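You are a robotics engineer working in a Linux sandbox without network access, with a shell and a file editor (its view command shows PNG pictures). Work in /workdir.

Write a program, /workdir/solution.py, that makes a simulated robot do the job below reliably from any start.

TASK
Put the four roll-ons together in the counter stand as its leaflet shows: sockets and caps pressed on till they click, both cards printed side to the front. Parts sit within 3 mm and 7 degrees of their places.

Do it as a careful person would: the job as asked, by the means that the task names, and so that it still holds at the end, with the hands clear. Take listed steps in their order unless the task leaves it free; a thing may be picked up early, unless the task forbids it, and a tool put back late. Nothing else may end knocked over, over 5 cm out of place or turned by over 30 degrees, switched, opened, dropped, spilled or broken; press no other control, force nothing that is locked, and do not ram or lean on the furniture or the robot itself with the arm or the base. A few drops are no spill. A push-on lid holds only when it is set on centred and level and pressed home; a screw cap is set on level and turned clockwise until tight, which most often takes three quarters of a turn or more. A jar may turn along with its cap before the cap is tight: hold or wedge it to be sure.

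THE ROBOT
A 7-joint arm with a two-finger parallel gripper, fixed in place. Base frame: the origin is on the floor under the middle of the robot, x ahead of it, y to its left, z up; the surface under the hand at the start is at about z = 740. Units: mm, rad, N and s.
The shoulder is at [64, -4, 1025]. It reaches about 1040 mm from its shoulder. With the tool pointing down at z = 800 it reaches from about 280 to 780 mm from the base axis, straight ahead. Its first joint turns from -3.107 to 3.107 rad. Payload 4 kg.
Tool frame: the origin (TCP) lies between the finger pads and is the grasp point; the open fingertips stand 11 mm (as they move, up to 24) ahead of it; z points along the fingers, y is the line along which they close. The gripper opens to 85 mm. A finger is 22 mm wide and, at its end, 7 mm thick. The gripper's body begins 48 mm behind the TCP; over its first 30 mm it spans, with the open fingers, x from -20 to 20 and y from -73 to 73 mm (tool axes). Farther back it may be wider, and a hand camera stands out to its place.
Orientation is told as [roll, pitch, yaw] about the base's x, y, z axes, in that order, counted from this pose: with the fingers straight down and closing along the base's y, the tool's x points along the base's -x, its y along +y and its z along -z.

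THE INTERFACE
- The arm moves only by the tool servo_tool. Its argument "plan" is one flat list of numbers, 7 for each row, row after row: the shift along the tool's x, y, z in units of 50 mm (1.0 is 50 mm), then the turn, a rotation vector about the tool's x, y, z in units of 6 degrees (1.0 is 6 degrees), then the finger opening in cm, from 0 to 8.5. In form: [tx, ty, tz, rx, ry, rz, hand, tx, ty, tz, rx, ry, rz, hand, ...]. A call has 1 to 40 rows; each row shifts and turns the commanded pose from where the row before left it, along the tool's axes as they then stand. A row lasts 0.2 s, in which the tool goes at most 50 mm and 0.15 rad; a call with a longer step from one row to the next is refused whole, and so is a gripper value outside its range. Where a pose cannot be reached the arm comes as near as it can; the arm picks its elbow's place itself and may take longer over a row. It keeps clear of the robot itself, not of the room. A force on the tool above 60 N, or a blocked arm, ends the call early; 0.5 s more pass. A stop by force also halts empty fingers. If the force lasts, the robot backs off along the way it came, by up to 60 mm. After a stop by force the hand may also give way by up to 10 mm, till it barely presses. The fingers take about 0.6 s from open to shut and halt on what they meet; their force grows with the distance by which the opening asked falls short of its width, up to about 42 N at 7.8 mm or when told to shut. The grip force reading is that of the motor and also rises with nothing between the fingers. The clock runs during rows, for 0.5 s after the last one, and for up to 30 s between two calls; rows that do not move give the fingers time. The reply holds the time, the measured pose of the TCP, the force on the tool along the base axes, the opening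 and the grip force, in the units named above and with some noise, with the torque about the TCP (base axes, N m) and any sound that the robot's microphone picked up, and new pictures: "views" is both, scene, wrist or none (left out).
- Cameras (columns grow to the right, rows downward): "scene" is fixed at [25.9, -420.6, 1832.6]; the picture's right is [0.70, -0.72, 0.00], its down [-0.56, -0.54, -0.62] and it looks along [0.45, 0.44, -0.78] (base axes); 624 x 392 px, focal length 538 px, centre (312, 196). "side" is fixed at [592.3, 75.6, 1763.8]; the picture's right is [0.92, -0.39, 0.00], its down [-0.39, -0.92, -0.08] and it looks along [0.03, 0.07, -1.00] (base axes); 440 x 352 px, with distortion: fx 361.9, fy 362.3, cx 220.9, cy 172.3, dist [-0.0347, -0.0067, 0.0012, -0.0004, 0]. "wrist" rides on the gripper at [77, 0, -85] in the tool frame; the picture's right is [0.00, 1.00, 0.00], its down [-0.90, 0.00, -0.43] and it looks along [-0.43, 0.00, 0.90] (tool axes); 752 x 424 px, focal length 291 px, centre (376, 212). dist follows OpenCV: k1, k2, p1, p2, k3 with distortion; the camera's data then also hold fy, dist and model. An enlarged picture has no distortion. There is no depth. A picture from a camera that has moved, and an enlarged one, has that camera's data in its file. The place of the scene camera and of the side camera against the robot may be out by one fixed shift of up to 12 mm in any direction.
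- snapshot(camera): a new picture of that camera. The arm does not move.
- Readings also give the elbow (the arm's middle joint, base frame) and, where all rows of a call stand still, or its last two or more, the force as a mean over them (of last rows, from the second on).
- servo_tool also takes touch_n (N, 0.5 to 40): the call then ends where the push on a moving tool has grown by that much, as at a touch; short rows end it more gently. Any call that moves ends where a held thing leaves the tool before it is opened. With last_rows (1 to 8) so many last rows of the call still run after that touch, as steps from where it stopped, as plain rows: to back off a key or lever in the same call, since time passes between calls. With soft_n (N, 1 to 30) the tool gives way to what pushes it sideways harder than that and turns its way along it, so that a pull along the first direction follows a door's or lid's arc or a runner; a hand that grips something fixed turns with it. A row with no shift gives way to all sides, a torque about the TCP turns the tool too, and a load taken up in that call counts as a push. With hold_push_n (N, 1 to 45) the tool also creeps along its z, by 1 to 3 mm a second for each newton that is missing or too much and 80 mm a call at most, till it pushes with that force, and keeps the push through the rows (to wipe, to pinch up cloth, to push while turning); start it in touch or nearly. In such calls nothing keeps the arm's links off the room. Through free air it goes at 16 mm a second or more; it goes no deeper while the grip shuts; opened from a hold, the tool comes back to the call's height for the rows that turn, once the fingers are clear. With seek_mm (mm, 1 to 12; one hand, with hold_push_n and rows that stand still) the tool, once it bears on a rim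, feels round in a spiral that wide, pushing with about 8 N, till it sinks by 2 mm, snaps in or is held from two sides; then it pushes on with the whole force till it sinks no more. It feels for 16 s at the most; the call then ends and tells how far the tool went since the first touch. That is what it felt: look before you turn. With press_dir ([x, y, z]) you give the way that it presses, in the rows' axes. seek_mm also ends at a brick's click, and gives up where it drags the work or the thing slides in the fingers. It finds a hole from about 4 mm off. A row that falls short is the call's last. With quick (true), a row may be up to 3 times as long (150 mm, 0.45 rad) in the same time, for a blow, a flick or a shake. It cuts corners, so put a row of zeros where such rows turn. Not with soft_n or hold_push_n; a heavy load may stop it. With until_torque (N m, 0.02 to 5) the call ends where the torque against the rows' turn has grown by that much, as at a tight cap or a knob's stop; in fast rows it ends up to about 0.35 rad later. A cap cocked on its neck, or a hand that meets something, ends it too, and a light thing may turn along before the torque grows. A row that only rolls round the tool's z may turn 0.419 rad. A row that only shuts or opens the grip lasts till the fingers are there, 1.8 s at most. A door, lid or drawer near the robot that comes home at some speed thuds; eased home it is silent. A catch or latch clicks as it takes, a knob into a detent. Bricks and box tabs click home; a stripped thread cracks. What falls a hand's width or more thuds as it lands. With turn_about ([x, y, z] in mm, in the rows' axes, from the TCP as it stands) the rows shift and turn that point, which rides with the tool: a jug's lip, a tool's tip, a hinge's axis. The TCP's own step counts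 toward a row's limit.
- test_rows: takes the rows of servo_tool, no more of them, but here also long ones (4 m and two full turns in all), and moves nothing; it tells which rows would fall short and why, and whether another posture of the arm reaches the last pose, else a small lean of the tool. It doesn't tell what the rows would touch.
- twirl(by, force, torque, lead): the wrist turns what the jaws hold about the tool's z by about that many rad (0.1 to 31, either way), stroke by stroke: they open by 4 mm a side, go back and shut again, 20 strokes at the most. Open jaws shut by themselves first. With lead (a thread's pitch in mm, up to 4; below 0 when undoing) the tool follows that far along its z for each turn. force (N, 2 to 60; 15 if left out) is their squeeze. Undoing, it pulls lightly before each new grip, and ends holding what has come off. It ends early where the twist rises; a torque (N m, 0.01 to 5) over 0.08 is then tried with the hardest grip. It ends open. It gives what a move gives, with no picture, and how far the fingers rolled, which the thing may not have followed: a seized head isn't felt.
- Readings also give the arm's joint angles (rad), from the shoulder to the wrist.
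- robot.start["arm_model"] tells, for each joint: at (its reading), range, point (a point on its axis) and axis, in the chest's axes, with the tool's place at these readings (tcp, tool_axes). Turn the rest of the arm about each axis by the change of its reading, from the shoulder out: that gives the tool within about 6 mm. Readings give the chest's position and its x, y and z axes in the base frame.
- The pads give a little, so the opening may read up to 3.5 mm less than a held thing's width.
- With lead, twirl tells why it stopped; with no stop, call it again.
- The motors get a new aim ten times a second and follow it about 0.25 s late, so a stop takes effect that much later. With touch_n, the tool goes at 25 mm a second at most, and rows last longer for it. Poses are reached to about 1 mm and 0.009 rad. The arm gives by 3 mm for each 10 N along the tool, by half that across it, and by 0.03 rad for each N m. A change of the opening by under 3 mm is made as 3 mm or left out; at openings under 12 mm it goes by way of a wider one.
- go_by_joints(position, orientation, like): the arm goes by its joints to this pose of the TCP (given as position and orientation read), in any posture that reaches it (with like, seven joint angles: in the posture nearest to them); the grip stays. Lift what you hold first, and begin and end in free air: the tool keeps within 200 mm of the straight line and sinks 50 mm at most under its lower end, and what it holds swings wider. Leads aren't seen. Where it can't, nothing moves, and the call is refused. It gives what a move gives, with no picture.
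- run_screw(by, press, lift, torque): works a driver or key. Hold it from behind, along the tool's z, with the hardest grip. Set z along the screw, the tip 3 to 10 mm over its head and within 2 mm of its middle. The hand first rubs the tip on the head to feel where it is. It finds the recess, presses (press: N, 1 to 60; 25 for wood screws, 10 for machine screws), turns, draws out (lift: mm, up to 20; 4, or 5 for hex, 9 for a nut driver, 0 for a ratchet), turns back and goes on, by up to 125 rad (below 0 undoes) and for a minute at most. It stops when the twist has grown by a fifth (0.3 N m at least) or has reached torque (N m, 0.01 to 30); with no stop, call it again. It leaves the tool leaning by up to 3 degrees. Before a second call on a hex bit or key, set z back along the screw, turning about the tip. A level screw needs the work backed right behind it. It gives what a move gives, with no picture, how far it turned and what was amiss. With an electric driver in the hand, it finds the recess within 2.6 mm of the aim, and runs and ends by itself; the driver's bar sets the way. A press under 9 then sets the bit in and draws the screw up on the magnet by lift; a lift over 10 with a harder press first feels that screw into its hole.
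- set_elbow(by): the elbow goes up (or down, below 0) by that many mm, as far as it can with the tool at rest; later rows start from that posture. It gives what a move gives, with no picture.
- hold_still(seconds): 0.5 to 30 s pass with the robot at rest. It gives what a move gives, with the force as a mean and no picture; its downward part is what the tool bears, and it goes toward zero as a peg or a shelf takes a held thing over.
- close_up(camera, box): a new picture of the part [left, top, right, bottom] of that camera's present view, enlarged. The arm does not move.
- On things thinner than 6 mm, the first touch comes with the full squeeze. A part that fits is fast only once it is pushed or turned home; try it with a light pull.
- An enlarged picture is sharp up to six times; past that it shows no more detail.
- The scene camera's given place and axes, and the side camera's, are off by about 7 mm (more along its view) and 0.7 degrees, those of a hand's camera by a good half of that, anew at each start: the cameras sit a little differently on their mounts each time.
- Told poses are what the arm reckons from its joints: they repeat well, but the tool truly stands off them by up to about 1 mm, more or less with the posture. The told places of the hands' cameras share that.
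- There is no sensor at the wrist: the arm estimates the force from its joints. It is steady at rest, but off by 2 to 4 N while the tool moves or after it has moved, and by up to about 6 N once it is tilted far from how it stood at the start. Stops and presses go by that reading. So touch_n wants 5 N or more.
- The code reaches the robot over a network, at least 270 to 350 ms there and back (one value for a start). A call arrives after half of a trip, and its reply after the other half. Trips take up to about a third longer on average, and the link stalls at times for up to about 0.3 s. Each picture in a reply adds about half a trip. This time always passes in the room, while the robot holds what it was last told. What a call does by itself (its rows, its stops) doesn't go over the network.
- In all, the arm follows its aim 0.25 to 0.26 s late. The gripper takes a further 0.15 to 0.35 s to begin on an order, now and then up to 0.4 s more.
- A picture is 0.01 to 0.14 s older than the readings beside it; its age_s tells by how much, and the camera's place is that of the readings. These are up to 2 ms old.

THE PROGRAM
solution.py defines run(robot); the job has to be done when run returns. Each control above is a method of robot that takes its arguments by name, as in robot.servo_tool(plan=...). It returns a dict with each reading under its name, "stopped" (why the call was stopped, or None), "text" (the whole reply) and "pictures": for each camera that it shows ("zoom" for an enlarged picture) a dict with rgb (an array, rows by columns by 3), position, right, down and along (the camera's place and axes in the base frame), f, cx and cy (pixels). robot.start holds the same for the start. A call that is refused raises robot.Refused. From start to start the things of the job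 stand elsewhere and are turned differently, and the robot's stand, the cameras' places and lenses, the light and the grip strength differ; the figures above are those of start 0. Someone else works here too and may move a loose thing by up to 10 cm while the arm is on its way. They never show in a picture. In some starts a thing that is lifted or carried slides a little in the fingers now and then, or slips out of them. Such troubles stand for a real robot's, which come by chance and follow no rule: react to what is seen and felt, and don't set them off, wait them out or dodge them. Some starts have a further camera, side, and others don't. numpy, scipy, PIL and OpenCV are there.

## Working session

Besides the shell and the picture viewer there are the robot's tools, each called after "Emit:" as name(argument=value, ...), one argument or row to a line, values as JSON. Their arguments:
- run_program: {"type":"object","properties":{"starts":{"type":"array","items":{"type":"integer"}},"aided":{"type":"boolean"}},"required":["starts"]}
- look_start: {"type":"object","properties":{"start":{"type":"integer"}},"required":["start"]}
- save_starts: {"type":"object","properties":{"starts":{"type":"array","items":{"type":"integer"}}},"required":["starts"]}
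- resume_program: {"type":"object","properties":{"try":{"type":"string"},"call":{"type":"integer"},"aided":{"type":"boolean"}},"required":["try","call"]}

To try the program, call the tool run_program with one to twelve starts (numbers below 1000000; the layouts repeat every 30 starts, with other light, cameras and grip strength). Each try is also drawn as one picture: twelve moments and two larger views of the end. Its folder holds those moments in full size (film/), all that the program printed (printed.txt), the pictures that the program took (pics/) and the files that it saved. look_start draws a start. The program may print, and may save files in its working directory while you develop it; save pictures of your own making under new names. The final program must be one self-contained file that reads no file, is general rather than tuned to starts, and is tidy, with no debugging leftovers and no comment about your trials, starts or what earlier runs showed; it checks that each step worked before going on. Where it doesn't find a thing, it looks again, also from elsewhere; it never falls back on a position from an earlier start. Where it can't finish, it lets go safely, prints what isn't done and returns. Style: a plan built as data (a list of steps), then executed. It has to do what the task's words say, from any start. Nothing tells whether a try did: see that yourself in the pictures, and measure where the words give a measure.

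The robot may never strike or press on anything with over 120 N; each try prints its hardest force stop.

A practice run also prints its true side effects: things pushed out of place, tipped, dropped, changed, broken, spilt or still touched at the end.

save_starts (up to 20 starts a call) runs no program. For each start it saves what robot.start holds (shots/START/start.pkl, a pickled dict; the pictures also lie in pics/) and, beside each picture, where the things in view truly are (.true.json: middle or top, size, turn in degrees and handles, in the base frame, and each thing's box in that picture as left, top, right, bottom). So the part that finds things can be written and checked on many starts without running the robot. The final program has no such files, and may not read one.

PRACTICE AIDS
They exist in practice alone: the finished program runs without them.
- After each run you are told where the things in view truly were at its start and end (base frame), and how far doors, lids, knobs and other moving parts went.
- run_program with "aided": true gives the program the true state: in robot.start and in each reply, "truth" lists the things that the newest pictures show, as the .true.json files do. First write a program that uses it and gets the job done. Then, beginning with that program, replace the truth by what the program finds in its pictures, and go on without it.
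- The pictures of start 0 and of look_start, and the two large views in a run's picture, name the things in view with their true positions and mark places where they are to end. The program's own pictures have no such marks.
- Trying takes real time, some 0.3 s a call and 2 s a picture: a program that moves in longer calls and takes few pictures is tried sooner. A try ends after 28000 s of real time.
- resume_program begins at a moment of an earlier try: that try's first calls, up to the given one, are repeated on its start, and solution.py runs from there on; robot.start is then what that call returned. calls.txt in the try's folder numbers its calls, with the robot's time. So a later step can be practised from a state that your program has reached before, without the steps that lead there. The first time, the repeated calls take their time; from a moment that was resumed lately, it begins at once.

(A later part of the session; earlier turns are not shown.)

```bash
cd /workdir; ls dev dev/src; wc -l dev/src/*
```

```text
dev:
ba.py
c1.py
c2.py
cal0.pk
cal31.pk
cal32.pk
cal33.pk
cal34.pk
cal35.pk
cal36.pk
cal37.pk
cal38.pk
cal39.pk
core.py
dbg.py
digest.py
dump.py
e1.py
e10.py
e11.py
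e12.py
e13.py
e2.py
e3.py
e4.py
e5.py
e6.py
e7.py
e8.py
e9.py
ed.py
final.sh
jl.py
joint.py
k005.npy
lint.py
m1.pk
m1.py
m2.py
mk.sh
prep.py
show.py
slip.py
src
src_017
src_030
src_035
src_037
t0.py
t1.py
t10.py
t11.py
t12.py
t13.py
t14.py
t15.py
t16.py
t17.py
t18.py
t19.py
t2.py
t20.py
t21.py
t22.py
t23.py
t24.py
t25.py
t26.py
t27.py
t28.py
t29.py
t3.py
t30.py
t31.py
t32.py
t33.py
t34.py
t35.py
t4.py
t40.py
t41.py
t42.py
t5.py
t6.py
t7.py
t8.py
t9.py
tomo.py
util.py
x1.py
x2.py
x3.py
xl.py
xlib.py

dev/src:
10_geometry.py
20_shapes.py
30_vision.py
40_calibrate.py
50_detect.py
60_arm.py
65_plan.py
70_job.py
  207 dev/src/10_geometry.py
  198 dev/src/20_shapes.py
  213 dev/src/30_vision.py
   23 dev/src/40_calibrate.py
  356 dev/src/50_detect.py
  144 dev/src/60_arm.py
  127 dev/src/65_plan.py
  538 dev/src/70_job.py
 1806 total
```

```bash
cd /workdir/dev; cat mk.sh final.sh; grep -n "feel_foot" -A48 src/70_job* | sed -n 1,140p
```

```text
#!/bin/bash
cd /workdir/dev; (for f in src/*.py "$@"; do cat $f; echo; echo; done) > ../solution.py
#!/bin/bash
# builds the finished program: the sources without their note lines
cd /workdir/dev; python3 - <<'P'
import glob,re
parts=[''.join(l for l in open(f) if 'note(' not in l and '# note' not in l).strip('\n') for f in sorted(glob.glob('src/*.py'))]
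open('/workdir/solution.py','w').write('\n\n\n'.join(parts)+'\n')
P
261:    def feel_foot(self, step):
262-        """Stands the held card on the rim of its slot, which levels it and tells how far it has slid."""
263-        arm, how, gripped = self.arm, HANDLING[step.shape], inverse(self.grip.pose)
264-        aside = 7 * np.sign(step.at[1]) - (self.grip.pose @ self.in_hand)[1, 3]
265-        rim = self.seat_of(step) @ frame((0, aside, how.depth), how.lean * X)
266-        high, low = (rim @ frame(z * Z) @ self.grip.pose for z in (SLIDE + 5, -5))
267-        arm.move(high, step=10)
268-        arm.move(low, step=3, touch_n=8)
269-        self.in_hand = gripped @ frame(-(inverse(rim) @ arm.pose @ gripped)[2, 3] * Z)
270-        note('felt', (self.grip.pose @ self.in_hand)[2, 3].round(1), round(aside, 1), bool(arm.stopped))
271-        arm.move(high, step=10)
272-        view = self.view_held()
273-        found = fit(step.shape, view.tool @ self.in_hand, [view], (3, 1, 0, 0.02, 0.005, 0.01),
274-                    (8, 5, 3, 1.5, 0.8, 0.5), about=view.tool @ self.in_hand @ frame(step.shape.height * Z))
275-        note('after', round(found.share, 2), found.seen, (inverse(view.tool @ self.in_hand) @ found.pose)[:3, 3], np.degrees(turn_of(inverse(view.tool @ self.in_hand) @ found.pose)))
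276-        if found.share > 0.45:
277-            self.in_hand = inverse(view.tool) @ found.pose
278-
279-    def insert(self, step, turn):
280-        """Lowers the held part into its seat, trying a little aside where it meets an edge."""
281-        arm, how = self.arm, HANDLING[step.shape]
282-        self.travel(self.tool_for(self.entry(step, turn, how.depth + 20)))
283-        self.check_stand()
284-        for aside in [0 * X, 0 * X, *1.5 * direction(np.radians([0, 180, 90, 270, 45, 225, 135, 315]))]:
285-            self.check_grip()
286-            if step.shape.flat:
287:                self.feel_foot(step)
288-            home = self.entry(step, turn, 0) @ frame(aside)
289-            (start, _), *way = [(self.tool_for(home @ pose), force) for pose, force in way_in(step.shape)]
290-            arm.move(start, step=10)
291-            for pose, force in way:
292-                if not arm.move(pose, step=3, touch_n=force) and arm.stopped:
293-                    break
294-            note('gap', round(self.gap(step), 1), (inverse(self.entry(step, turn, 0)) @ arm.pose @ self.in_hand)[:2, 3])
295-            if self.gap(step) < how.slack and self.holding():
296-                return
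297-            arm.move(start, step=10)
298-        raise Trouble(f'the {step.shape.name} does not go in')
299-
300-    def press(self, step):
301-        """Presses a seated part home with the fingertips. If it does not click, it counts as loose again."""
302-        arm, bench, thing = self.arm, self.bench, self.bench.built[step.name]
303-        top = apply(thing.pose, (thing.shape.height + fingertip(PRESSING)) * Z)
304-        poses = [pose for pose in (tool_frame(top, spin) for spin in turns(thing.shape)) if reachable(pose)]
305-        if poses:
306-            costs = bench.risk(poses, hand_points(PRESSING), bench.stacked(thing.pose))
307-            pose = poses[np.argmin(costs + [abs(attitude(p)[3] - attitude(arm.aim)[3]) for p in poses])]
308-            arm.open_to(PRESSING)
309-            self.travel(raised(pose, 10))
310-            arm.move(raised(pose, -4), step=3, touch_n=6)
311-            note('top', (arm.pose - pose)[:3, 3])
312-            arm.press(HANDLING[thing.shape].press)
313-        if not arm.clicked():
314-            bench.loose.append(bench.built.pop(step.name))
315-            raise Trouble(f'the {thing.shape.name} does not click')
316-
317-    def looks(self, thing):
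318-        """Pictures of a part: first from where the hand is, if that is near, then from round about."""
319-        if length(self.arm.pose[:3, 3] - thing.middle) < 150:
320-            yield [self.arm.view(thing.middle, thing.size + 10)]
321-        with suppress(Trouble):
322-            yield self.look_round(thing.middle, thing.size + 15)
323-
324-    def check_seated(self, step, turn=0):
325-        """Measures the part in its seat and enters it as built. A ball is measured by its socket."""
326-        bench, shape, seat = self.bench, step.shape, self.seat_of(step, turn)
327-        thing = bench.built[step.name] = Thing(shape, seat)
328-        model, place = (SOCKET, bench.built[step.on].pose) if shape is BALL else (shape, seat)
329-        blockers = [s for t in bench.things(thing) if t.distance(thing.middle) > 4 for s in t.solids]
330-        for views in self.looks(thing):
331-            found = fit(model, place, views, (1.5, 1.5, 1.5, 0, 0, 0.01 * (not shape.turned)),
332-                        (3, 1.5, 0.8, 0.5 if len(views) == 1 else 1), blockers)
333-            off = (inverse(place) @ found.pose)[:3, 3]
334-            note('seated', round(found.share, 2), found.seen, off, np.degrees(turn_of(inverse(place) @ found.pose)))
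335-            if length(off) < 3.5 and (holds_ball(found.pose, views) if shape is BALL else found.share > 0.5):
```

```bash
cd /workdir/dev; sed -i 's/for z in (SLIDE + 5, -5))/for z in (SLIDE + 5, -8))/' src/70_job.py; grep -n "SLIDE + 5" src/70_job.py; ./mk.sh dbg.py; python3 lint.py; cat src/70_job.py | sed -n 1,260p
```

```text
266:        high, low = (rim @ frame(z * Z) @ self.grip.pose for z in (SLIDE + 5, -8))
undefined []
unused ['_', 'os', 'truth']
  local edges {'eye'}
self attrs unknown []
# ---------------------------------------------------------------- doing the job

HOME = tool_frame((550, 40, 1060), -np.pi, (0.36, 0))
ATTEMPTS = 6
TIGHT = 40  # the risk of a route above which the hand feels its way
UPRIGHT = 2.2  # how far a card's top may be off its place
SLIDE = 24  # how far a part may slide down in the fingers
PRESSING = 22  # the opening at which both fingertips bear on a socket's rim


class Trouble(Exception):
    """Something did not go as planned."""


class Job:
    """held: the part in the fingers, with its grip and its pose in_hand as last measured;
    grips: the last grip on each shape; astray: where each shape was last lost.
    """

    def __init__(self, robot):
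        self.arm, self.bench = Arm(robot), Bench()
        self.held = self.grip = self.in_hand = None
        self.grips, self.astray = {}, {}

    # -------- getting about

    def travel(self, goal):
        """Takes the hand, with what it holds, to the goal by the safest short route."""
        arm, points = self.arm, hand_points(round(self.grip.width if self.held else self.arm.opening))
        if self.held:
            points = np.vstack([points, apply(self.in_hand, self.held.shape.surface)])
        best = (np.inf,)
        for effort, route in sorted(routes(arm.aim, goal), key=lambda r: r[0]):
            if effort < best[0]:
                poses = between(arm.aim, route, 30, arm.roll)
                cost = effort + self.bench.risk(poses, points).sum() + 50 * sum(not reachable(p, 0.5) for p in poses)
                best = (cost, route) if cost < best[0] else best
        note('travel', round(best[0], 1), len(best[1]), goal[:3, 3], np.degrees(attitude(goal)[3:]))
        if not arm.move(*best[1], step=22 if self.held else 45, **({'touch_n': 15} if best[0] > TIGHT else {})):
            raise Trouble(f'the hand did not get where it was sent ({arm.stopped})')
        arm.raise_elbow()

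    def go_home(self):
        arm = self.arm
        arm.raise_elbow()
        arm.move(raised(arm.aim, max(0, 1000 - arm.aim[2, 3])), HOME)
        arm.open_to(WIDE_OPEN)
        arm.raise_elbow()
        arm.unwind()

    # -------- looking

    def look(self):
        view = self.arm.view()
        self.bench.carve(view)
        return view

    def look_round(self, target, radius):
        """Enlarged pictures of a spot from up to three sides."""
        bench, views = self.bench, []
        spots = [(unit(eye - target), bench.openness(target, eye), pose) for eye, pose in vantages(target)
                 if bench.risk([pose], hand_points(WIDE_OPEN))[0] < 3]
        if not spots:
            raise Trouble('no room to look at a part')
        self.arm.open_to(WIDE_OPEN)
        for _ in range(min(3, len(spots))):
            taken = [unit(view.pose[:3, 3] - target) for view in views]
            self.travel(max(spots, key=lambda s: s[1] * min([0.6] + [length(s[0] - way) for way in taken]))[2])
            views.append(self.arm.view(target, radius))
        return views

    def survey(self, attempt):
        """Pictures of the whole table; each attempt takes them from other places."""
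        arm, bench = self.arm, self.bench
        self.go_home()
        views = [arm.view()]
        arm.camera.table_colour = table_colour(views[0].rgb) if not bench.built else arm.camera.table_colour
        bench.carve(views[0])
        shift, drop = 45 * np.sin(2.0 * attempt), 15 * (attempt % 3)
        for x, z, lean, way in ((490, 1050, 0.15, 1), (660, 1050, 0.44, -1), (760, 1010, 0.65, 1)):
            right, left = max(100 - bench.edges[2], -300), bench.edges[0] - 100 - abs(shift) / 2
            for y in (np.linspace(right, left, 4) + shift * np.array([1, 1, 1, 0]))[::way]:
                poses = [tool_frame((x - back, y, z - drop), -np.pi, (lean, 0)) for back in range(0, 200, 25)]
                for pose in [pose for pose in poses if reachable(pose)][:1]:
                    if not arm.move(pose) and arm.stopped:
                        raise Trouble(f'the hand was stopped as it looked round ({arm.stopped})')
                    arm.raise_elbow()
                    views.append(self.look())
        return views

    def prepare(self, attempt):
        """Finds the stand, calibrates the camera on it and finds the parts."""
        arm, bench = self.arm, self.bench
        bench.built.clear()
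        views = self.survey(attempt)
        places = candidates(STAND, views, bench.level)
        if not places or places[0][0] < 0.7:
            raise Trouble('no stand in sight')
        stand = bench.built['stand'] = Thing(STAND, places[0][1])
        close = []
        for offset, spin, lean in (((0, 0, 160), -0.5, 0), ((-20, 0, 160), -1, 0.4), ((0, 0, 160), -1.5, 0)):
            self.travel(tool_frame(stand.pose[:3, 3] + offset, spin * np.pi, (lean, 0)))
            close += [arm.view(), arm.view(stand.middle, 110)]
        found = calibrate(arm.camera, stand.pose, close[::2] + close[1::2] + views)
        if found.share < 0.75:
            raise Trouble('the stand does not look as expected')
        stand.pose, bench.level = found.pose, found.pose[2, 3]
        bench.take_stock(list(HANDLING), views + close[::2])

    def inspect_card(self, card):
        """Measures a card in its rack and tells its printed side."""
        views, blockers = self.look_round(card.middle, card.size + 25), self.bench.blockers(card)
        found = fit(Racked(card.shape), card.pose, views, (6, 6, 3, 0.05, 0, 0.05), (8, 5, 3, 1.5, 0.8), blockers)
        note('card', round(found.share, 2), found.seen, (inverse(card.pose) @ found.pose)[:3, 3], found.pose[:3, 3], np.degrees(turn_of(found.pose)))
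        side = print_side(Thing(card.shape, found.pose), views, blockers)
        if found.share < 0.55 or side == 0:
            raise self.lost(card, 'is not where it was')
        card.pose = found.pose @ frame(turn=np.pi * Z * (side < 0))
        self.look()

    def check_stand(self):
        """Follows the stand, and all that is built on it, to where the hand's camera sees it."""
        bench, stand = self.bench, self.bench.built['stand']
        blockers = bench.blockers(stand) + Thing(self.held.shape, self.arm.pose @ self.in_hand).solids
        found = fit(STAND, stand.pose, [self.arm.view()], (2, 2, 0, 0, 0, 0.01), (4, 2, 1, 0.6), blockers)
        note('stand', round(found.share, 2), found.seen, (inverse(stand.pose) @ found.pose)[:2, 3])
        if found.share < 0.35:
            raise Trouble('the stand is not where it was')
        bench.move_stand(found.pose)

    # -------- taking a part

    def choose(self, things, grips, placings):
        """The part, the grip on it and the part's goal that leave the hand most room.

        placings(grip) lists the poses in which the tool could let go, with their costs.
        """
        known, best = {}, (COLLISION,)
        for grip, thing in itertools.product(sorted(grips, key=lambda g: g.cost), things):
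            poses = [grip.on(thing), above(grip.on(thing), grip.rise)] if grip.cost < best[0] else []
            if poses and all(map(reachable, poses)):
                touched = [thing, *self.bench.stacked(thing.pose)]
                cost = grip.cost + self.bench.risk(poses, hand_points(grip.opening), touched).max()
                kind = tuple(np.round(grip.pose[2] if thing.shape.turned else grip.pose, 3).flat)
                if cost < best[0] and kind not in known:
                    known[kind] = placings(grip)
                for risk, goal in known[kind] if cost < best[0] else []:
                    total = cost + risk + 0.3 * abs(attitude(goal)[3] - attitude(poses[0])[3])
                    if total < best[0]:
                        best = (total, thing, grip, goal @ inverse(grip.pose))
        if len(best) == 1:
            raise Trouble('no such part can be reached' if things else 'no such part is in sight')
        note('choose', round(best[0], 1), best[1].pose[:3, 3], np.degrees(attitude(best[2].on(best[1]))[3:]), best[2].width, round(np.degrees(best[2].tip)))
        return best[1:]

    def holding(self):
        """Whether the fingers stand as wide as the part that they took."""
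        return self.held is not None and abs(self.arm.width - self.grip.width) < min(4, self.grip.width / 2)

    def view_held(self):
        return self.arm.view(Thing(self.held.shape, self.arm.pose @ self.in_hand).middle, self.held.size + 10)

    def check_grip(self):
        """Measures how the held part sits in the fingers; a tall one may have slid a good way down."""
        shape = self.held.shape
        if not self.holding():
            raise Trouble(f'the {shape.name} is not in the fingers')
        if shape is BALL:
            return
        view = self.view_held()
        gripped = view.tool @ inverse(self.grip.pose)
        fits = {slide: fit(shape, raised(gripped, -slide), [view], (3, 1, 3, 0.01, 0.06, 0.01),
                           (8, 5, 3, 1.5, 0.8, 0.5), about=view.tool @ frame(15 * Z))
                for slide in range(0, 1 + SLIDE * (shape.height > 30), 8)}
        found = fits[max(fits, key=lambda slide: fits[slide].share - slide / 80)]
        note('grip', round(found.share, 2), found.seen, (inverse(view.tool) @ found.pose @ self.grip.pose)[:3, 3], np.degrees(turn_of(inverse(view.tool) @ found.pose @ self.grip.pose)), [round(float(f.share) * 100) for f in fits.values()])
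        if found.share > 0.45:
            self.in_hand = inverse(view.tool) @ found.pose

    def lost(self, thing, why):
        """Gives up what is known of a part's place; returns the trouble to raise."""
        self.astray[thing.shape] = thing.middle
        self.bench.loose = [t for t in self.bench.loose if t is not thing]
        return Trouble(f'the {thing.shape.name} {why}')

    def locate(self, thing, views):
        """Measures a loose part where it is thought to be."""
        shape = thing.shape
        spread = (0.5 if shape.flat else 6, 6, 4 * (shape is BALL), 0.05 * shape.flat, 0,
                  0.05 * (not shape.turned or not thing.upright))
        blockers = self.bench.blockers(thing, *self.bench.stacked(thing.pose))
        starts = [thing.pose @ frame(x * X) for x in ((0, -54, 54) if shape is PLATE else (0,))]
        found = best_of(fit(Racked(shape) if shape.flat else shape, start, views, spread, blockers=blockers,
                            about=frame(start[:3, 3], heading(start) * Z)) for start in starts)
        note('found', round(found.share, 2), found.seen, (inverse(thing.pose) @ found.pose)[:3, 3])
        return found

    def take(self, thing, grip):
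        """Looks at the part from just above, or else from round about; then grips it and lifts it."""
        arm, bench, shape = self.arm, self.bench, thing.shape
        arm.open_to(grip.opening)
        self.travel(above(grip.on(thing), grip.rise))
        found = self.locate(thing, [self.look(), arm.view(thing.middle, thing.size + 10)])
        if found.seen < 60 or found.share < 0.5:
            found = self.locate(thing, self.look_round(thing.middle, thing.size + 25))
            arm.open_to(grip.opening)
            self.travel(above(grip.on(thing), grip.rise))
        if found.share < 0.5 or length((found.pose - thing.pose)[:3, 3]) > 15:
            raise self.lost(thing, 'is not where it was')
        thing.pose = found.pose
        goal = grip.on(thing)
        arm.move(above(goal, grip.rise - 7), goal, step=5, touch_n=8)
        if length((arm.pose - goal)[:3, 3]) > 2.5:
            arm.move(above(goal, grip.rise))
            raise self.lost(thing, 'has something in the way of the fingers')
        for opening in range(grip.opening - 12, 8, -8) if grip.tip else ():
            arm.open_to(opening)
        arm.open_to(0)
        bench.loose.remove(thing)
        self.held, self.grip = thing, grip._replace(pose=grip.pose @ inverse(goal) @ arm.pose)
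        self.grips[shape], self.in_hand = grip, inverse(self.grip.pose)
        if not arm.move(above(goal, grip.rise), step=10):
            raise Trouble(f'the {shape.name} did not come up ({arm.stopped})')
        self.check_grip()
        if shape.flat:  # seen edge on, a card does not show how far it has slid: leave room for the worst
            self.in_hand = inverse(self.grip.pose) @ frame(-SLIDE * Z)

    def tool_for(self, pose):
        """Where the tool is when the held part has this pose."""
        return pose @ inverse(self.in_hand)

    def release(self):
        """Lets go and draws the fingers up clear of the part."""
        arm = self.arm
        arm.open_to(self.grip.width + (20 if self.held.shape is PLATE else 10))
        self.held = None
        arm.move(raised(arm.aim, self.grip.rise), step=10)

    # -------- setting a part in

    def seat_of(self, step, turn=0):
        return self.bench.built[step.on].pose @ frame(step.at, turn * Z)

    def entry(self, step, turn, gap):
        """The part's pose on its way in, gap mm from home."""
        how = HANDLING[step.shape]
        return self.seat_of(step, turn) @ frame(how.depth * Z / 2, how.lean * X) @ frame((gap - how.depth / 2) * Z)

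    def gap(self, step):
        """How far the held part is from home."""
        return (inverse(self.entry(step, 0, 0)) @ self.arm.pose @ self.in_hand)[2, 3]

    def seatings(self, step, leaving, grip):
        """The tool's poses at which a part so held can be set in, with their risks once the leaving parts are gone."""
        gaps = (0, HANDLING[step.shape].depth + 20)
        poses = [self.entry(step, turn, 0) @ grip.pose for turn in turns(step.shape)
                 if all(reachable(self.entry(step, turn, gap) @ grip.pose) for gap in gaps)]
        under = self.bench.stacked(self.seat_of(step)) + leaving
        return list(zip(self.bench.risk(poses, hand_points(round(grip.width + 10)), under), poses)) if poses else []
```

Emit:
run_program(
  starts=[112,113,114,115,116,117,118,119],
)

```text
start 112: the program ran to its end; ended at 1238 s after 538 calls; force stops 0; side effects: none; picture: runs/039_start112/film.png
truly, at the start (base frame, mm): wooden counter stand middle [615.0, 70.0, 756.0], turned -90.0 degrees; green well plate middle [339.0, -5.0, 748.0], turned -69.0 degrees; green header card middle [648.0, 417.0, 810.0], turned 0.0 degrees; yellow ticket middle [514.0, 415.0, 768.0], turned 0.0 degrees; brown roll-on bottle middle [712.0, 180.0, 772.0], turned 122.0 degrees; white roller ball middle [525.0, -44.0, 752.0], turned 94.0 degrees; brown roll-on bottle middle [416.0, 260.0, 772.0], turned -6.0 degrees; white roller ball middle [482.0, 88.0, 752.0], turned -132.0 degrees; brown roll-on bottle middle [497.0, 180.0, 772.0], turned -109.0 degrees; white roller ball middle [454.0, -158.0, 752.0], turned -62.0 degrees; brown roll-on bottle middle [658.0, 471.0, 772.0], turned 87.0 degrees; white roller ball middle [714.0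, -26.0, 752.0], turned -18.0 degrees; white ball socket middle [500.0, 273.0, 750.0], turned -74.0 degrees; orange cap middle [500.0, -228.0, 760.0], turned -126.0 degrees; white ball socket middle [586.0, 230.0, 750.0], turned -84.0 degrees; orange cap middle [579.0, -240.0, 760.0], turned -77.0 degrees
truly, at the end (base frame, mm): wooden counter stand middle [615.0, 70.0, 756.0], turned -90.0 degrees; green well plate middle [615.0, 71.0, 764.0], turned -90.0 degrees; green header card middle [660.0, 71.0, 818.0], turned -90.0 degrees; yellow ticket middle [569.0, 70.0, 776.0], turned -90.0 degrees; brown roll-on bottle middle [614.0, -10.0, 788.0], turned 152.0 degrees; white roller ball middle [615.0, -10.0, 831.0], turned 62.0 degrees; brown roll-on bottle middle [615.0, 45.0, 788.0], turned -6.0 degrees; white roller ball middle [616.0, 98.0, 831.0], turned -141.0 degrees; brown roll-on bottle middle [616.0, 98.0, 788.0], turned -108.0 degrees; white roller ball middle [616.0, 44.0, 831.0], turned -26.0 degrees; brown roll-on bottle middle [616.0, 152.0, 788.0], turned 87.0 degrees; white roller ball middle [616.0, 152.0, 831.0], turned -4.0 degrees; white ball socket middle [616.0, 98.0, 822.0], turned -73.0 degrees; orange cap middle [615.0, 45.0, 828.0], turned -126.0 degrees; white ball socket middle [616.0, 152.0, 822.0], turned -85.0 degrees; orange cap middle [616.0, 152.0, 828.0], turned -76.0 degrees
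plate: the plate is not where it was
All steps are done.

start 113: the program ran to its end; ended at 991 s after 461 calls; force stops 0; side effects: none; picture: runs/039_start113/film.png
truly, at the start (base frame, mm): wooden counter stand middle [606.0, 67.0, 756.0], turned -86.0 degrees; green well plate middle [370.0, 48.0, 748.0], turned -93.0 degrees; green header card middle [657.0, 419.0, 810.0], turned 8.0 degrees; yellow ticket middle [524.0, 399.0, 768.0], turned 8.0 degrees; brown roll-on bottle middle [431.0, 257.0, 772.0], turned -70.0 degrees; white roller ball middle [504.0, 84.0, 752.0], turned 67.0 degrees; brown roll-on bottle middle [731.0, 329.0, 772.0], turned 172.0 degrees; white roller ball middle [850.0, -244.0, 752.0], turned 112.0 degrees; brown roll-on bottle middle [345.0, 268.0, 772.0], turned -30.0 degrees; white roller ball middle [736.0, 210.0, 752.0], turned -2.0 degrees; brown roll-on bottle middle [821.0, 420.0, 772.0], turned 178.0 degrees; white roller ball middle [713.0, 19.0, 752.0], turned -23.0 degrees; white ball socket middle [571.0, 327.0, 750.0], turned -18.0 degrees; orange cap middle [485.0, -220.0, 760.0], turned 53.0 degrees; white ball socket middle [450.0, 187.0, 750.0], turned -94.0 degrees; orange cap middle [556.0, -199.0, 760.0], turned -165.0 degrees
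truly, at the end (base frame, mm): wooden counter stand middle [606.0, 67.0, 756.0], turned -86.0 degrees; green well plate middle [607.0, 67.0, 764.0], turned -86.0 degrees; green header card middle [651.0, 71.0, 818.0], turned -86.0 degrees; yellow ticket middle [561.0, 64.0, 776.0], turned -86.0 degrees; brown roll-on bottle middle [605.0, 94.0, 788.0], turned -65.0 degrees; white roller ball middle [609.0, 40.0, 831.0], turned 91.0 degrees; brown roll-on bottle middle [611.0, -15.0, 788.0], turned 176.0 degrees; white roller ball middle [601.0, 148.0, 831.0], turned 71.0 degrees; brown roll-on bottle middle [609.0, 39.0, 788.0], turned -26.0 degrees; white roller ball middle [605.0, 94.0, 831.0], turned 2.0 degrees; brown roll-on bottle middle [601.0, 148.0, 788.0], turned -148.0 degrees; white roller ball middle [611.0, -15.0, 831.0], turned -20.0 degrees; white ball socket middle [609.0, 39.0, 822.0], turned -15.0 degrees; orange cap middle [605.0, 94.0, 828.0], turned 57.0 degrees; white ball socket middle [605.0, 94.0, 822.0], turned -90.0 degrees; orange cap middle [609.0, 39.0, 828.0], turned -161.0 degrees
All steps are done.

start 114: the program ran to its end; ended at 969 s after 459 calls; force stops 0; side effects: none; picture: runs/039_start114/film.png
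truly, at the start (base frame, mm): wooden counter stand middle [606.0, 75.0, 756.0], turned -94.0 degrees; green well plate middle [391.0, 73.0, 748.0], turned 119.0 degrees; green header card middle [608.0, 443.0, 810.0], turned 7.0 degrees; yellow ticket middle [475.0, 424.0, 768.0], turned 7.0 degrees; brown roll-on bottle middle [520.0, 354.0, 772.0], turned -180.0 degrees; white roller ball middle [371.0, -236.0, 752.0], turned 89.0 degrees; brown roll-on bottle middle [621.0, 320.0, 772.0], turned -161.0 degrees; white roller ball middle [518.0, -92.0, 752.0], turned -101.0 degrees; brown roll-on bottle middle [781.0, 401.0, 772.0], turned 155.0 degrees; white roller ball middle [709.0, 28.0, 752.0], turned 40.0 degrees; brown roll-on bottle middle [711.0, 331.0, 772.0], turned -13.0 degrees; white roller ball middle [858.0, -218.0, 752.0], turned -66.0 degrees; white ball socket middle [463.0, 286.0, 750.0], turned -127.0 degrees; orange cap middle [462.0, -197.0, 760.0], turned -27.0 degrees; white ball socket middle [556.0, 293.0, 750.0], turned 140.0 degrees; orange cap middle [563.0, -211.0, 760.0], turned -85.0 degrees
truly, at the end (base frame, mm): wooden counter stand middle [606.0, 75.0, 756.0], turned -94.0 degrees; green well plate middle [606.0, 76.0, 764.0], turned 86.0 degrees; green header card middle [650.0, 73.0, 818.0], turned -94.0 degrees; yellow ticket middle [560.0, 79.0, 776.0], turned -94.0 degrees; brown roll-on bottle middle [608.0, 103.0, 788.0], turned 176.0 degrees; white roller ball middle [605.0, 48.0, 831.0], turned 84.0 degrees; brown roll-on bottle middle [604.0, 48.0, 788.0], turned -165.0 degrees; white roller ball middle [611.0, 157.0, 831.0], turned -105.0 degrees; brown roll-on bottle middle [611.0, 157.0, 788.0], turned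 90.0 degrees; white roller ball middle [608.0, 103.0, 831.0], turned 35.0 degrees; brown roll-on bottle middle [600.0, -5.0, 788.0], turned -18.0 degrees; white roller ball middle [599.0, -5.0, 831.0], turned -25.0 degrees; white ball socket middle [600.0, -5.0, 822.0], turned -131.0 degrees; orange cap middle [604.0, 48.0, 828.0], turned -32.0 degrees; white ball socket middle [608.0, 103.0, 822.0], turned 136.0 degrees; orange cap middle [600.0, -5.0, 828.0], turned -90.0 degrees
All steps are done.

start 115: the program ran to its end; ended at 1044 s after 501 calls; force stops 0; side effects: none; picture: runs/039_start115/film.png
truly, at the start (base frame, mm): wooden counter stand middle [673.0, 87.0, 756.0], turned -87.0 degrees; green well plate middle [551.0, 88.0, 748.0], turned -91.0 degrees; green header card middle [739.0, 411.0, 810.0], turned -6.0 degrees; yellow ticket middle [605.0, 423.0, 768.0], turned -6.0 degrees; brown roll-on bottle middle [520.0, 360.0, 772.0], turned -50.0 degrees; white roller ball middle [455.0, 142.0, 752.0], turned 102.0 degrees; brown roll-on bottle middle [477.0, 204.0, 772.0], turned 14.0 degrees; white roller ball middle [435.0, 73.0, 752.0], turned 49.0 degrees; brown roll-on bottle middle [420.0, 349.0, 772.0], turned -25.0 degrees; white roller ball middle [777.0, 78.0, 752.0], turned -22.0 degrees; brown roll-on bottle middle [664.0, 340.0, 772.0], turned 77.0 degrees; white roller ball middle [784.0, 159.0, 752.0], turned -75.0 degrees; white ball socket middle [604.0, 331.0, 750.0], turned -92.0 degrees; orange cap middle [438.0, -92.0, 760.0], turned -157.0 degrees; white ball socket middle [577.0, 275.0, 750.0], turned -112.0 degrees; orange cap middle [603.0, -188.0, 760.0], turned -87.0 degrees
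truly, at the end (base frame, mm): wooden counter stand middle [673.0, 87.0, 756.0], turned -87.0 degrees; green well plate middle [674.0, 86.0, 764.0], turned -87.0 degrees; green header card middle [719.0, 90.0, 818.0], turned -87.0 degrees; yellow ticket middle [628.0, 84.0, 776.0], turned -87.0 degrees; brown roll-on bottle middle [676.0, 59.0, 788.0], turned -48.0 degrees; white roller ball middle [676.0, 59.0, 831.0], turned 109.0 degrees; brown roll-on bottle middle [671.0, 168.0, 788.0], turned 16.0 degrees; white roller ball middle [673.0, 113.0, 831.0], turned 36.0 degrees; brown roll-on bottle middle [673.0, 113.0, 788.0], turned -22.0 degrees; white roller ball middle [671.0, 168.0, 831.0], turned -21.0 degrees; brown roll-on bottle middle [679.0, 5.0, 788.0], turned 79.0 degrees; white roller ball middle [679.0, 4.0, 831.0], turned -91.0 degrees; white ball socket middle [679.0, 5.0, 822.0], turned -89.0 degrees; orange cap middle [676.0, 59.0, 828.0], turned -154.0 degrees; white ball socket middle [673.0, 113.0, 822.0], turned -109.0 degrees; orange cap middle [673.0, 113.0, 828.0], turned -84.0 degrees
ticket: the ticket did not come up (stopped in row 6: the held thing left the tool; the commanded pose is now the measured one)
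All steps are done.

start 116: the program ran to its end; ended at 1470 s after 682 calls; force stops 0; side effects: roll ball on the floor; picture: runs/039_start116/film.png
truly, at the start (base frame, mm): wooden counter stand middle [626.0, 67.0, 756.0], turned -88.0 degrees; green well plate middle [414.0, 114.0, 748.0], turned -173.0 degrees; green header card middle [634.0, 435.0, 810.0], turned 3.0 degrees; yellow ticket middle [500.0, 425.0, 768.0], turned 3.0 degrees; brown roll-on bottle middle [729.0, 150.0, 772.0], turned 165.0 degrees; white roller ball middle [335.0, -47.0, 752.0], turned -6.0 degrees; brown roll-on bottle middle [376.0, 226.0, 772.0], turned -42.0 degrees; white roller ball middle [739.0, -196.0, 752.0], turned -104.0 degrees; brown roll-on bottle middle [538.0, 337.0, 772.0], turned -100.0 degrees; white roller ball middle [731.0, 85.0, 752.0], turned -144.0 degrees; brown roll-on bottle middle [746.0, 335.0, 772.0], turned 113.0 degrees; white roller ball middle [793.0, -185.0, 752.0], turned -180.0 degrees; white ball socket middle [455.0, 289.0, 750.0], turned -91.0 degrees; orange cap middle [460.0, -227.0, 760.0], turned -97.0 degrees; white ball socket middle [613.0, 313.0, 750.0], turned -87.0 degrees; orange cap middle [446.0, -58.0, 760.0], turned 157.0 degrees
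truly, at the end (base frame, mm): wooden counter stand middle [626.0, 67.0, 756.0], turned -88.0 degrees; green well plate middle [627.0, 66.0, 764.0], turned -88.0 degrees; green header card middle [634.0, 435.0, 810.0], turned 3.0 degrees; yellow ticket middle [500.0, 425.0, 768.0], turned 3.0 degrees; brown roll-on bottle middle [624.0, 148.0, 788.0], turned 122.0 degrees; white roller ball middle [626.0, 94.0, 831.0], turned -4.0 degrees; brown roll-on bottle middle [629.0, 40.0, 788.0], turned -40.0 degrees; white roller ball middle [629.0, 40.0, 831.0], turned -100.0 degrees; brown roll-on bottle middle [626.0, 94.0, 788.0], turned -97.0 degrees; white roller ball middle [508.0, -208.0, 12.0], turned 80.0 degrees; brown roll-on bottle middle [630.0, -15.0, 788.0], turned 129.0 degrees; white roller ball middle [630.0, -15.0, 831.0], turned -161.0 degrees; white ball socket middle [630.0, -15.0, 822.0], turned -89.0 degrees; orange cap middle [460.0, -227.0, 760.0], turned -97.0 degrees; white ball socket middle [626.0, 94.0, 822.0], turned -83.0 degrees; orange cap middle [446.0, -58.0, 760.0], turned 157.0 degrees
ball 4: the hand did not get where it was sent (stopped in row 13: the held thing left the tool; the commanded pose is now the measured one)
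ball 4: no such part is in sight
ball 4: no such part is in sight
ball 4: no such part is in sight
ball 4: no such part is in sight
ball 4: no such part is in sight
Not done: ball 4, cap 2, cap 3, cap 1, cap 4, header card, ticket

start 117: the program ran to its end; ended at 1175 s after 551 calls; force stops 0; side effects: none; picture: runs/039_start117/film.png
truly, at the start (base frame, mm): wooden counter stand middle [609.0, 67.0, 756.0], turned -94.0 degrees; green well plate middle [397.0, 193.0, 748.0], turned 0.0 degrees; green header card middle [653.0, 422.0, 810.0], turned -5.0 degrees; yellow ticket middle [519.0, 432.0, 768.0], turned -5.0 degrees; brown roll-on bottle middle [513.0, 348.0, 772.0], turned -87.0 degrees; white roller ball middle [398.0, -8.0, 752.0], turned 151.0 degrees; brown roll-on bottle middle [347.0, 310.0, 772.0], turned -6.0 degrees; white roller ball middle [453.0, 11.0, 752.0], turned -69.0 degrees; brown roll-on bottle middle [422.0, 353.0, 772.0], turned -35.0 degrees; white roller ball middle [487.0, -58.0, 752.0], turned 115.0 degrees; brown roll-on bottle middle [787.0, 321.0, 772.0], turned 136.0 degrees; white roller ball middle [704.0, -36.0, 752.0], turned 91.0 degrees; white ball socket middle [464.0, 286.0, 750.0], turned -71.0 degrees; orange cap middle [424.0, -139.0, 760.0], turned -54.0 degrees; white ball socket middle [578.0, 300.0, 750.0], turned -79.0 degrees; orange cap middle [455.0, -205.0, 760.0], turned -120.0 degrees
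truly, at the end (base frame, mm): wooden counter stand middle [609.0, 67.0, 756.0], turned -94.0 degrees; green well plate middle [610.0, 68.0, 764.0], turned 86.0 degrees; green header card middle [655.0, 65.0, 818.0], turned -94.0 degrees; yellow ticket middle [564.0, 72.0, 776.0], turned -94.0 degrees; brown roll-on bottle middle [604.0, -12.0, 788.0], turned -94.0 degrees; white roller ball middle [604.0, -12.0, 831.0], turned 147.0 degrees; brown roll-on bottle middle [609.0, 42.0, 788.0], turned -10.0 degrees; white roller ball middle [611.0, 95.0, 831.0], turned -77.0 degrees; brown roll-on bottle middle [611.0, 96.0, 788.0], turned -39.0 degrees; white roller ball middle [608.0, 42.0, 831.0], turned 121.0 degrees; brown roll-on bottle middle [616.0, 150.0, 788.0], turned 57.0 degrees; white roller ball middle [615.0, 150.0, 831.0], turned 103.0 degrees; white ball socket middle [604.0, -12.0, 822.0], turned -74.0 degrees; orange cap middle [616.0, 150.0, 828.0], turned 137.0 degrees; white ball socket middle [611.0, 96.0, 822.0], turned -85.0 degrees; orange cap middle [609.0, 42.0, 828.0], turned -124.0 degrees
cap 1: the hand did not get where it was sent (stopped in row 10: the held thing left the tool; the commanded pose is now the measured one)
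All steps are done.

start 118: the program ran to its end; ended at 1006 s after 467 calls; force stops 0; side effects: none; picture: runs/039_start118/film.png
truly, at the start (base frame, mm): wooden counter stand middle [590.0, 85.0, 756.0], turned -99.0 degrees; green well plate middle [368.0, -95.0, 748.0], turned -80.0 degrees; green header card middle [638.0, 443.0, 810.0], turned 0.0 degrees; yellow ticket middle [504.0, 440.0, 768.0], turned 0.0 degrees; brown roll-on bottle middle [476.0, 207.0, 772.0], turned -100.0 degrees; white roller ball middle [723.0, -23.0, 752.0], turned 115.0 degrees; brown roll-on bottle middle [442.0, 338.0, 772.0], turned -89.0 degrees; white roller ball middle [438.0, -316.0, 752.0], turned 150.0 degrees; brown roll-on bottle middle [723.0, 104.0, 772.0], turned 77.0 degrees; white roller ball middle [815.0, -179.0, 752.0], turned 157.0 degrees; brown roll-on bottle middle [616.0, 357.0, 772.0], turned -43.0 degrees; white roller ball middle [447.0, -30.0, 752.0], turned -11.0 degrees; white ball socket middle [512.0, 290.0, 750.0], turned -103.0 degrees; orange cap middle [507.0, -217.0, 760.0], turned -67.0 degrees; white ball socket middle [573.0, 291.0, 750.0], turned -88.0 degrees; orange cap middle [581.0, -184.0, 760.0], turned -39.0 degrees
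truly, at the end (base frame, mm): wooden counter stand middle [590.0, 85.0, 756.0], turned -99.0 degrees; green well plate middle [590.0, 86.0, 764.0], turned -99.0 degrees; green header card middle [635.0, 79.0, 818.0], turned -99.0 degrees; yellow ticket middle [545.0, 93.0, 776.0], turned -99.0 degrees; brown roll-on bottle middle [586.0, 60.0, 788.0], turned -95.0 degrees; white roller ball middle [578.0, 6.0, 831.0], turned 105.0 degrees; brown roll-on bottle middle [595.0, 113.0, 788.0], turned -82.0 degrees; white roller ball middle [595.0, 113.0, 831.0], turned 155.0 degrees; brown roll-on bottle middle [603.0, 167.0, 788.0], turned 38.0 degrees; white roller ball middle [603.0, 166.0, 831.0], turned 179.0 degrees; brown roll-on bottle middle [578.0, 6.0, 788.0], turned -37.0 degrees; white roller ball middle [586.0, 60.0, 831.0], turned -6.0 degrees; white ball socket middle [603.0, 167.0, 822.0], turned -97.0 degrees; orange cap middle [586.0, 60.0, 828.0], turned -61.0 degrees; white ball socket middle [578.0, 6.0, 822.0], turned -82.0 degrees; orange cap middle [595.0, 113.0, 828.0], turned -32.0 degrees
All steps are done.

start 119: the program ran to its end; ended at 1099 s after 496 calls; force stops 0; side effects: none; picture: runs/039_start119/film.png
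truly, at the start (base frame, mm): wooden counter stand middle [611.0, 17.0, 756.0], turned -91.0 degrees; green well plate middle [481.0, 47.0, 748.0], turned -86.0 degrees; green header card middle [601.0, 372.0, 810.0], turned 2.0 degrees; yellow ticket middle [468.0, 365.0, 768.0], turned 2.0 degrees; brown roll-on bottle middle [406.0, 172.0, 772.0], turned 67.0 degrees; white roller ball middle [378.0, -242.0, 752.0], turned 71.0 degrees; brown roll-on bottle middle [721.0, 120.0, 772.0], turned -154.0 degrees; white roller ball middle [384.0, 38.0, 752.0], turned -147.0 degrees; brown roll-on bottle middle [735.0, 271.0, 772.0], turned 90.0 degrees; white roller ball middle [425.0, -163.0, 752.0], turned -132.0 degrees; brown roll-on bottle middle [800.0, 365.0, 772.0], turned 134.0 degrees; white roller ball middle [743.0, -108.0, 752.0], turned -91.0 degrees; white ball socket middle [491.0, 244.0, 750.0], turned -51.0 degrees; orange cap middle [481.0, -239.0, 760.0], turned -64.0 degrees; white ball socket middle [665.0, 275.0, 750.0], turned -85.0 degrees; orange cap middle [562.0, -238.0, 760.0], turned -112.0 degrees
truly, at the end (base frame, mm): wooden counter stand middle [611.0, 17.0, 756.0], turned -91.0 degrees; green well plate middle [612.0, 18.0, 764.0], turned -91.0 degrees; green header card middle [656.0, 17.0, 818.0], turned -91.0 degrees; yellow ticket middle [566.0, 17.0, 776.0], turned -91.0 degrees; brown roll-on bottle middle [612.0, -10.0, 788.0], turned 66.0 degrees; white roller ball middle [613.0, 44.0, 831.0], turned 68.0 degrees; brown roll-on bottle middle [612.0, -63.0, 788.0], turned -143.0 degrees; white roller ball middle [612.0, -10.0, 831.0], turned -107.0 degrees; brown roll-on bottle middle [613.0, 45.0, 788.0], turned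 74.0 degrees; white roller ball middle [612.0, -63.0, 831.0], turned -130.0 degrees; brown roll-on bottle middle [613.0, 99.0, 788.0], turned 59.0 degrees; white roller ball middle [613.0, 99.0, 831.0], turned -77.0 degrees; white ball socket middle [613.0, 45.0, 822.0], turned -52.0 degrees; orange cap middle [612.0, -10.0, 828.0], turned -65.0 degrees; white ball socket middle [612.0, -63.0, 822.0], turned -86.0 degrees; orange cap middle [613.0, 45.0, 828.0], turned -113.0 degrees
bottle 1: the bottle is not where it was
All steps are done.
```

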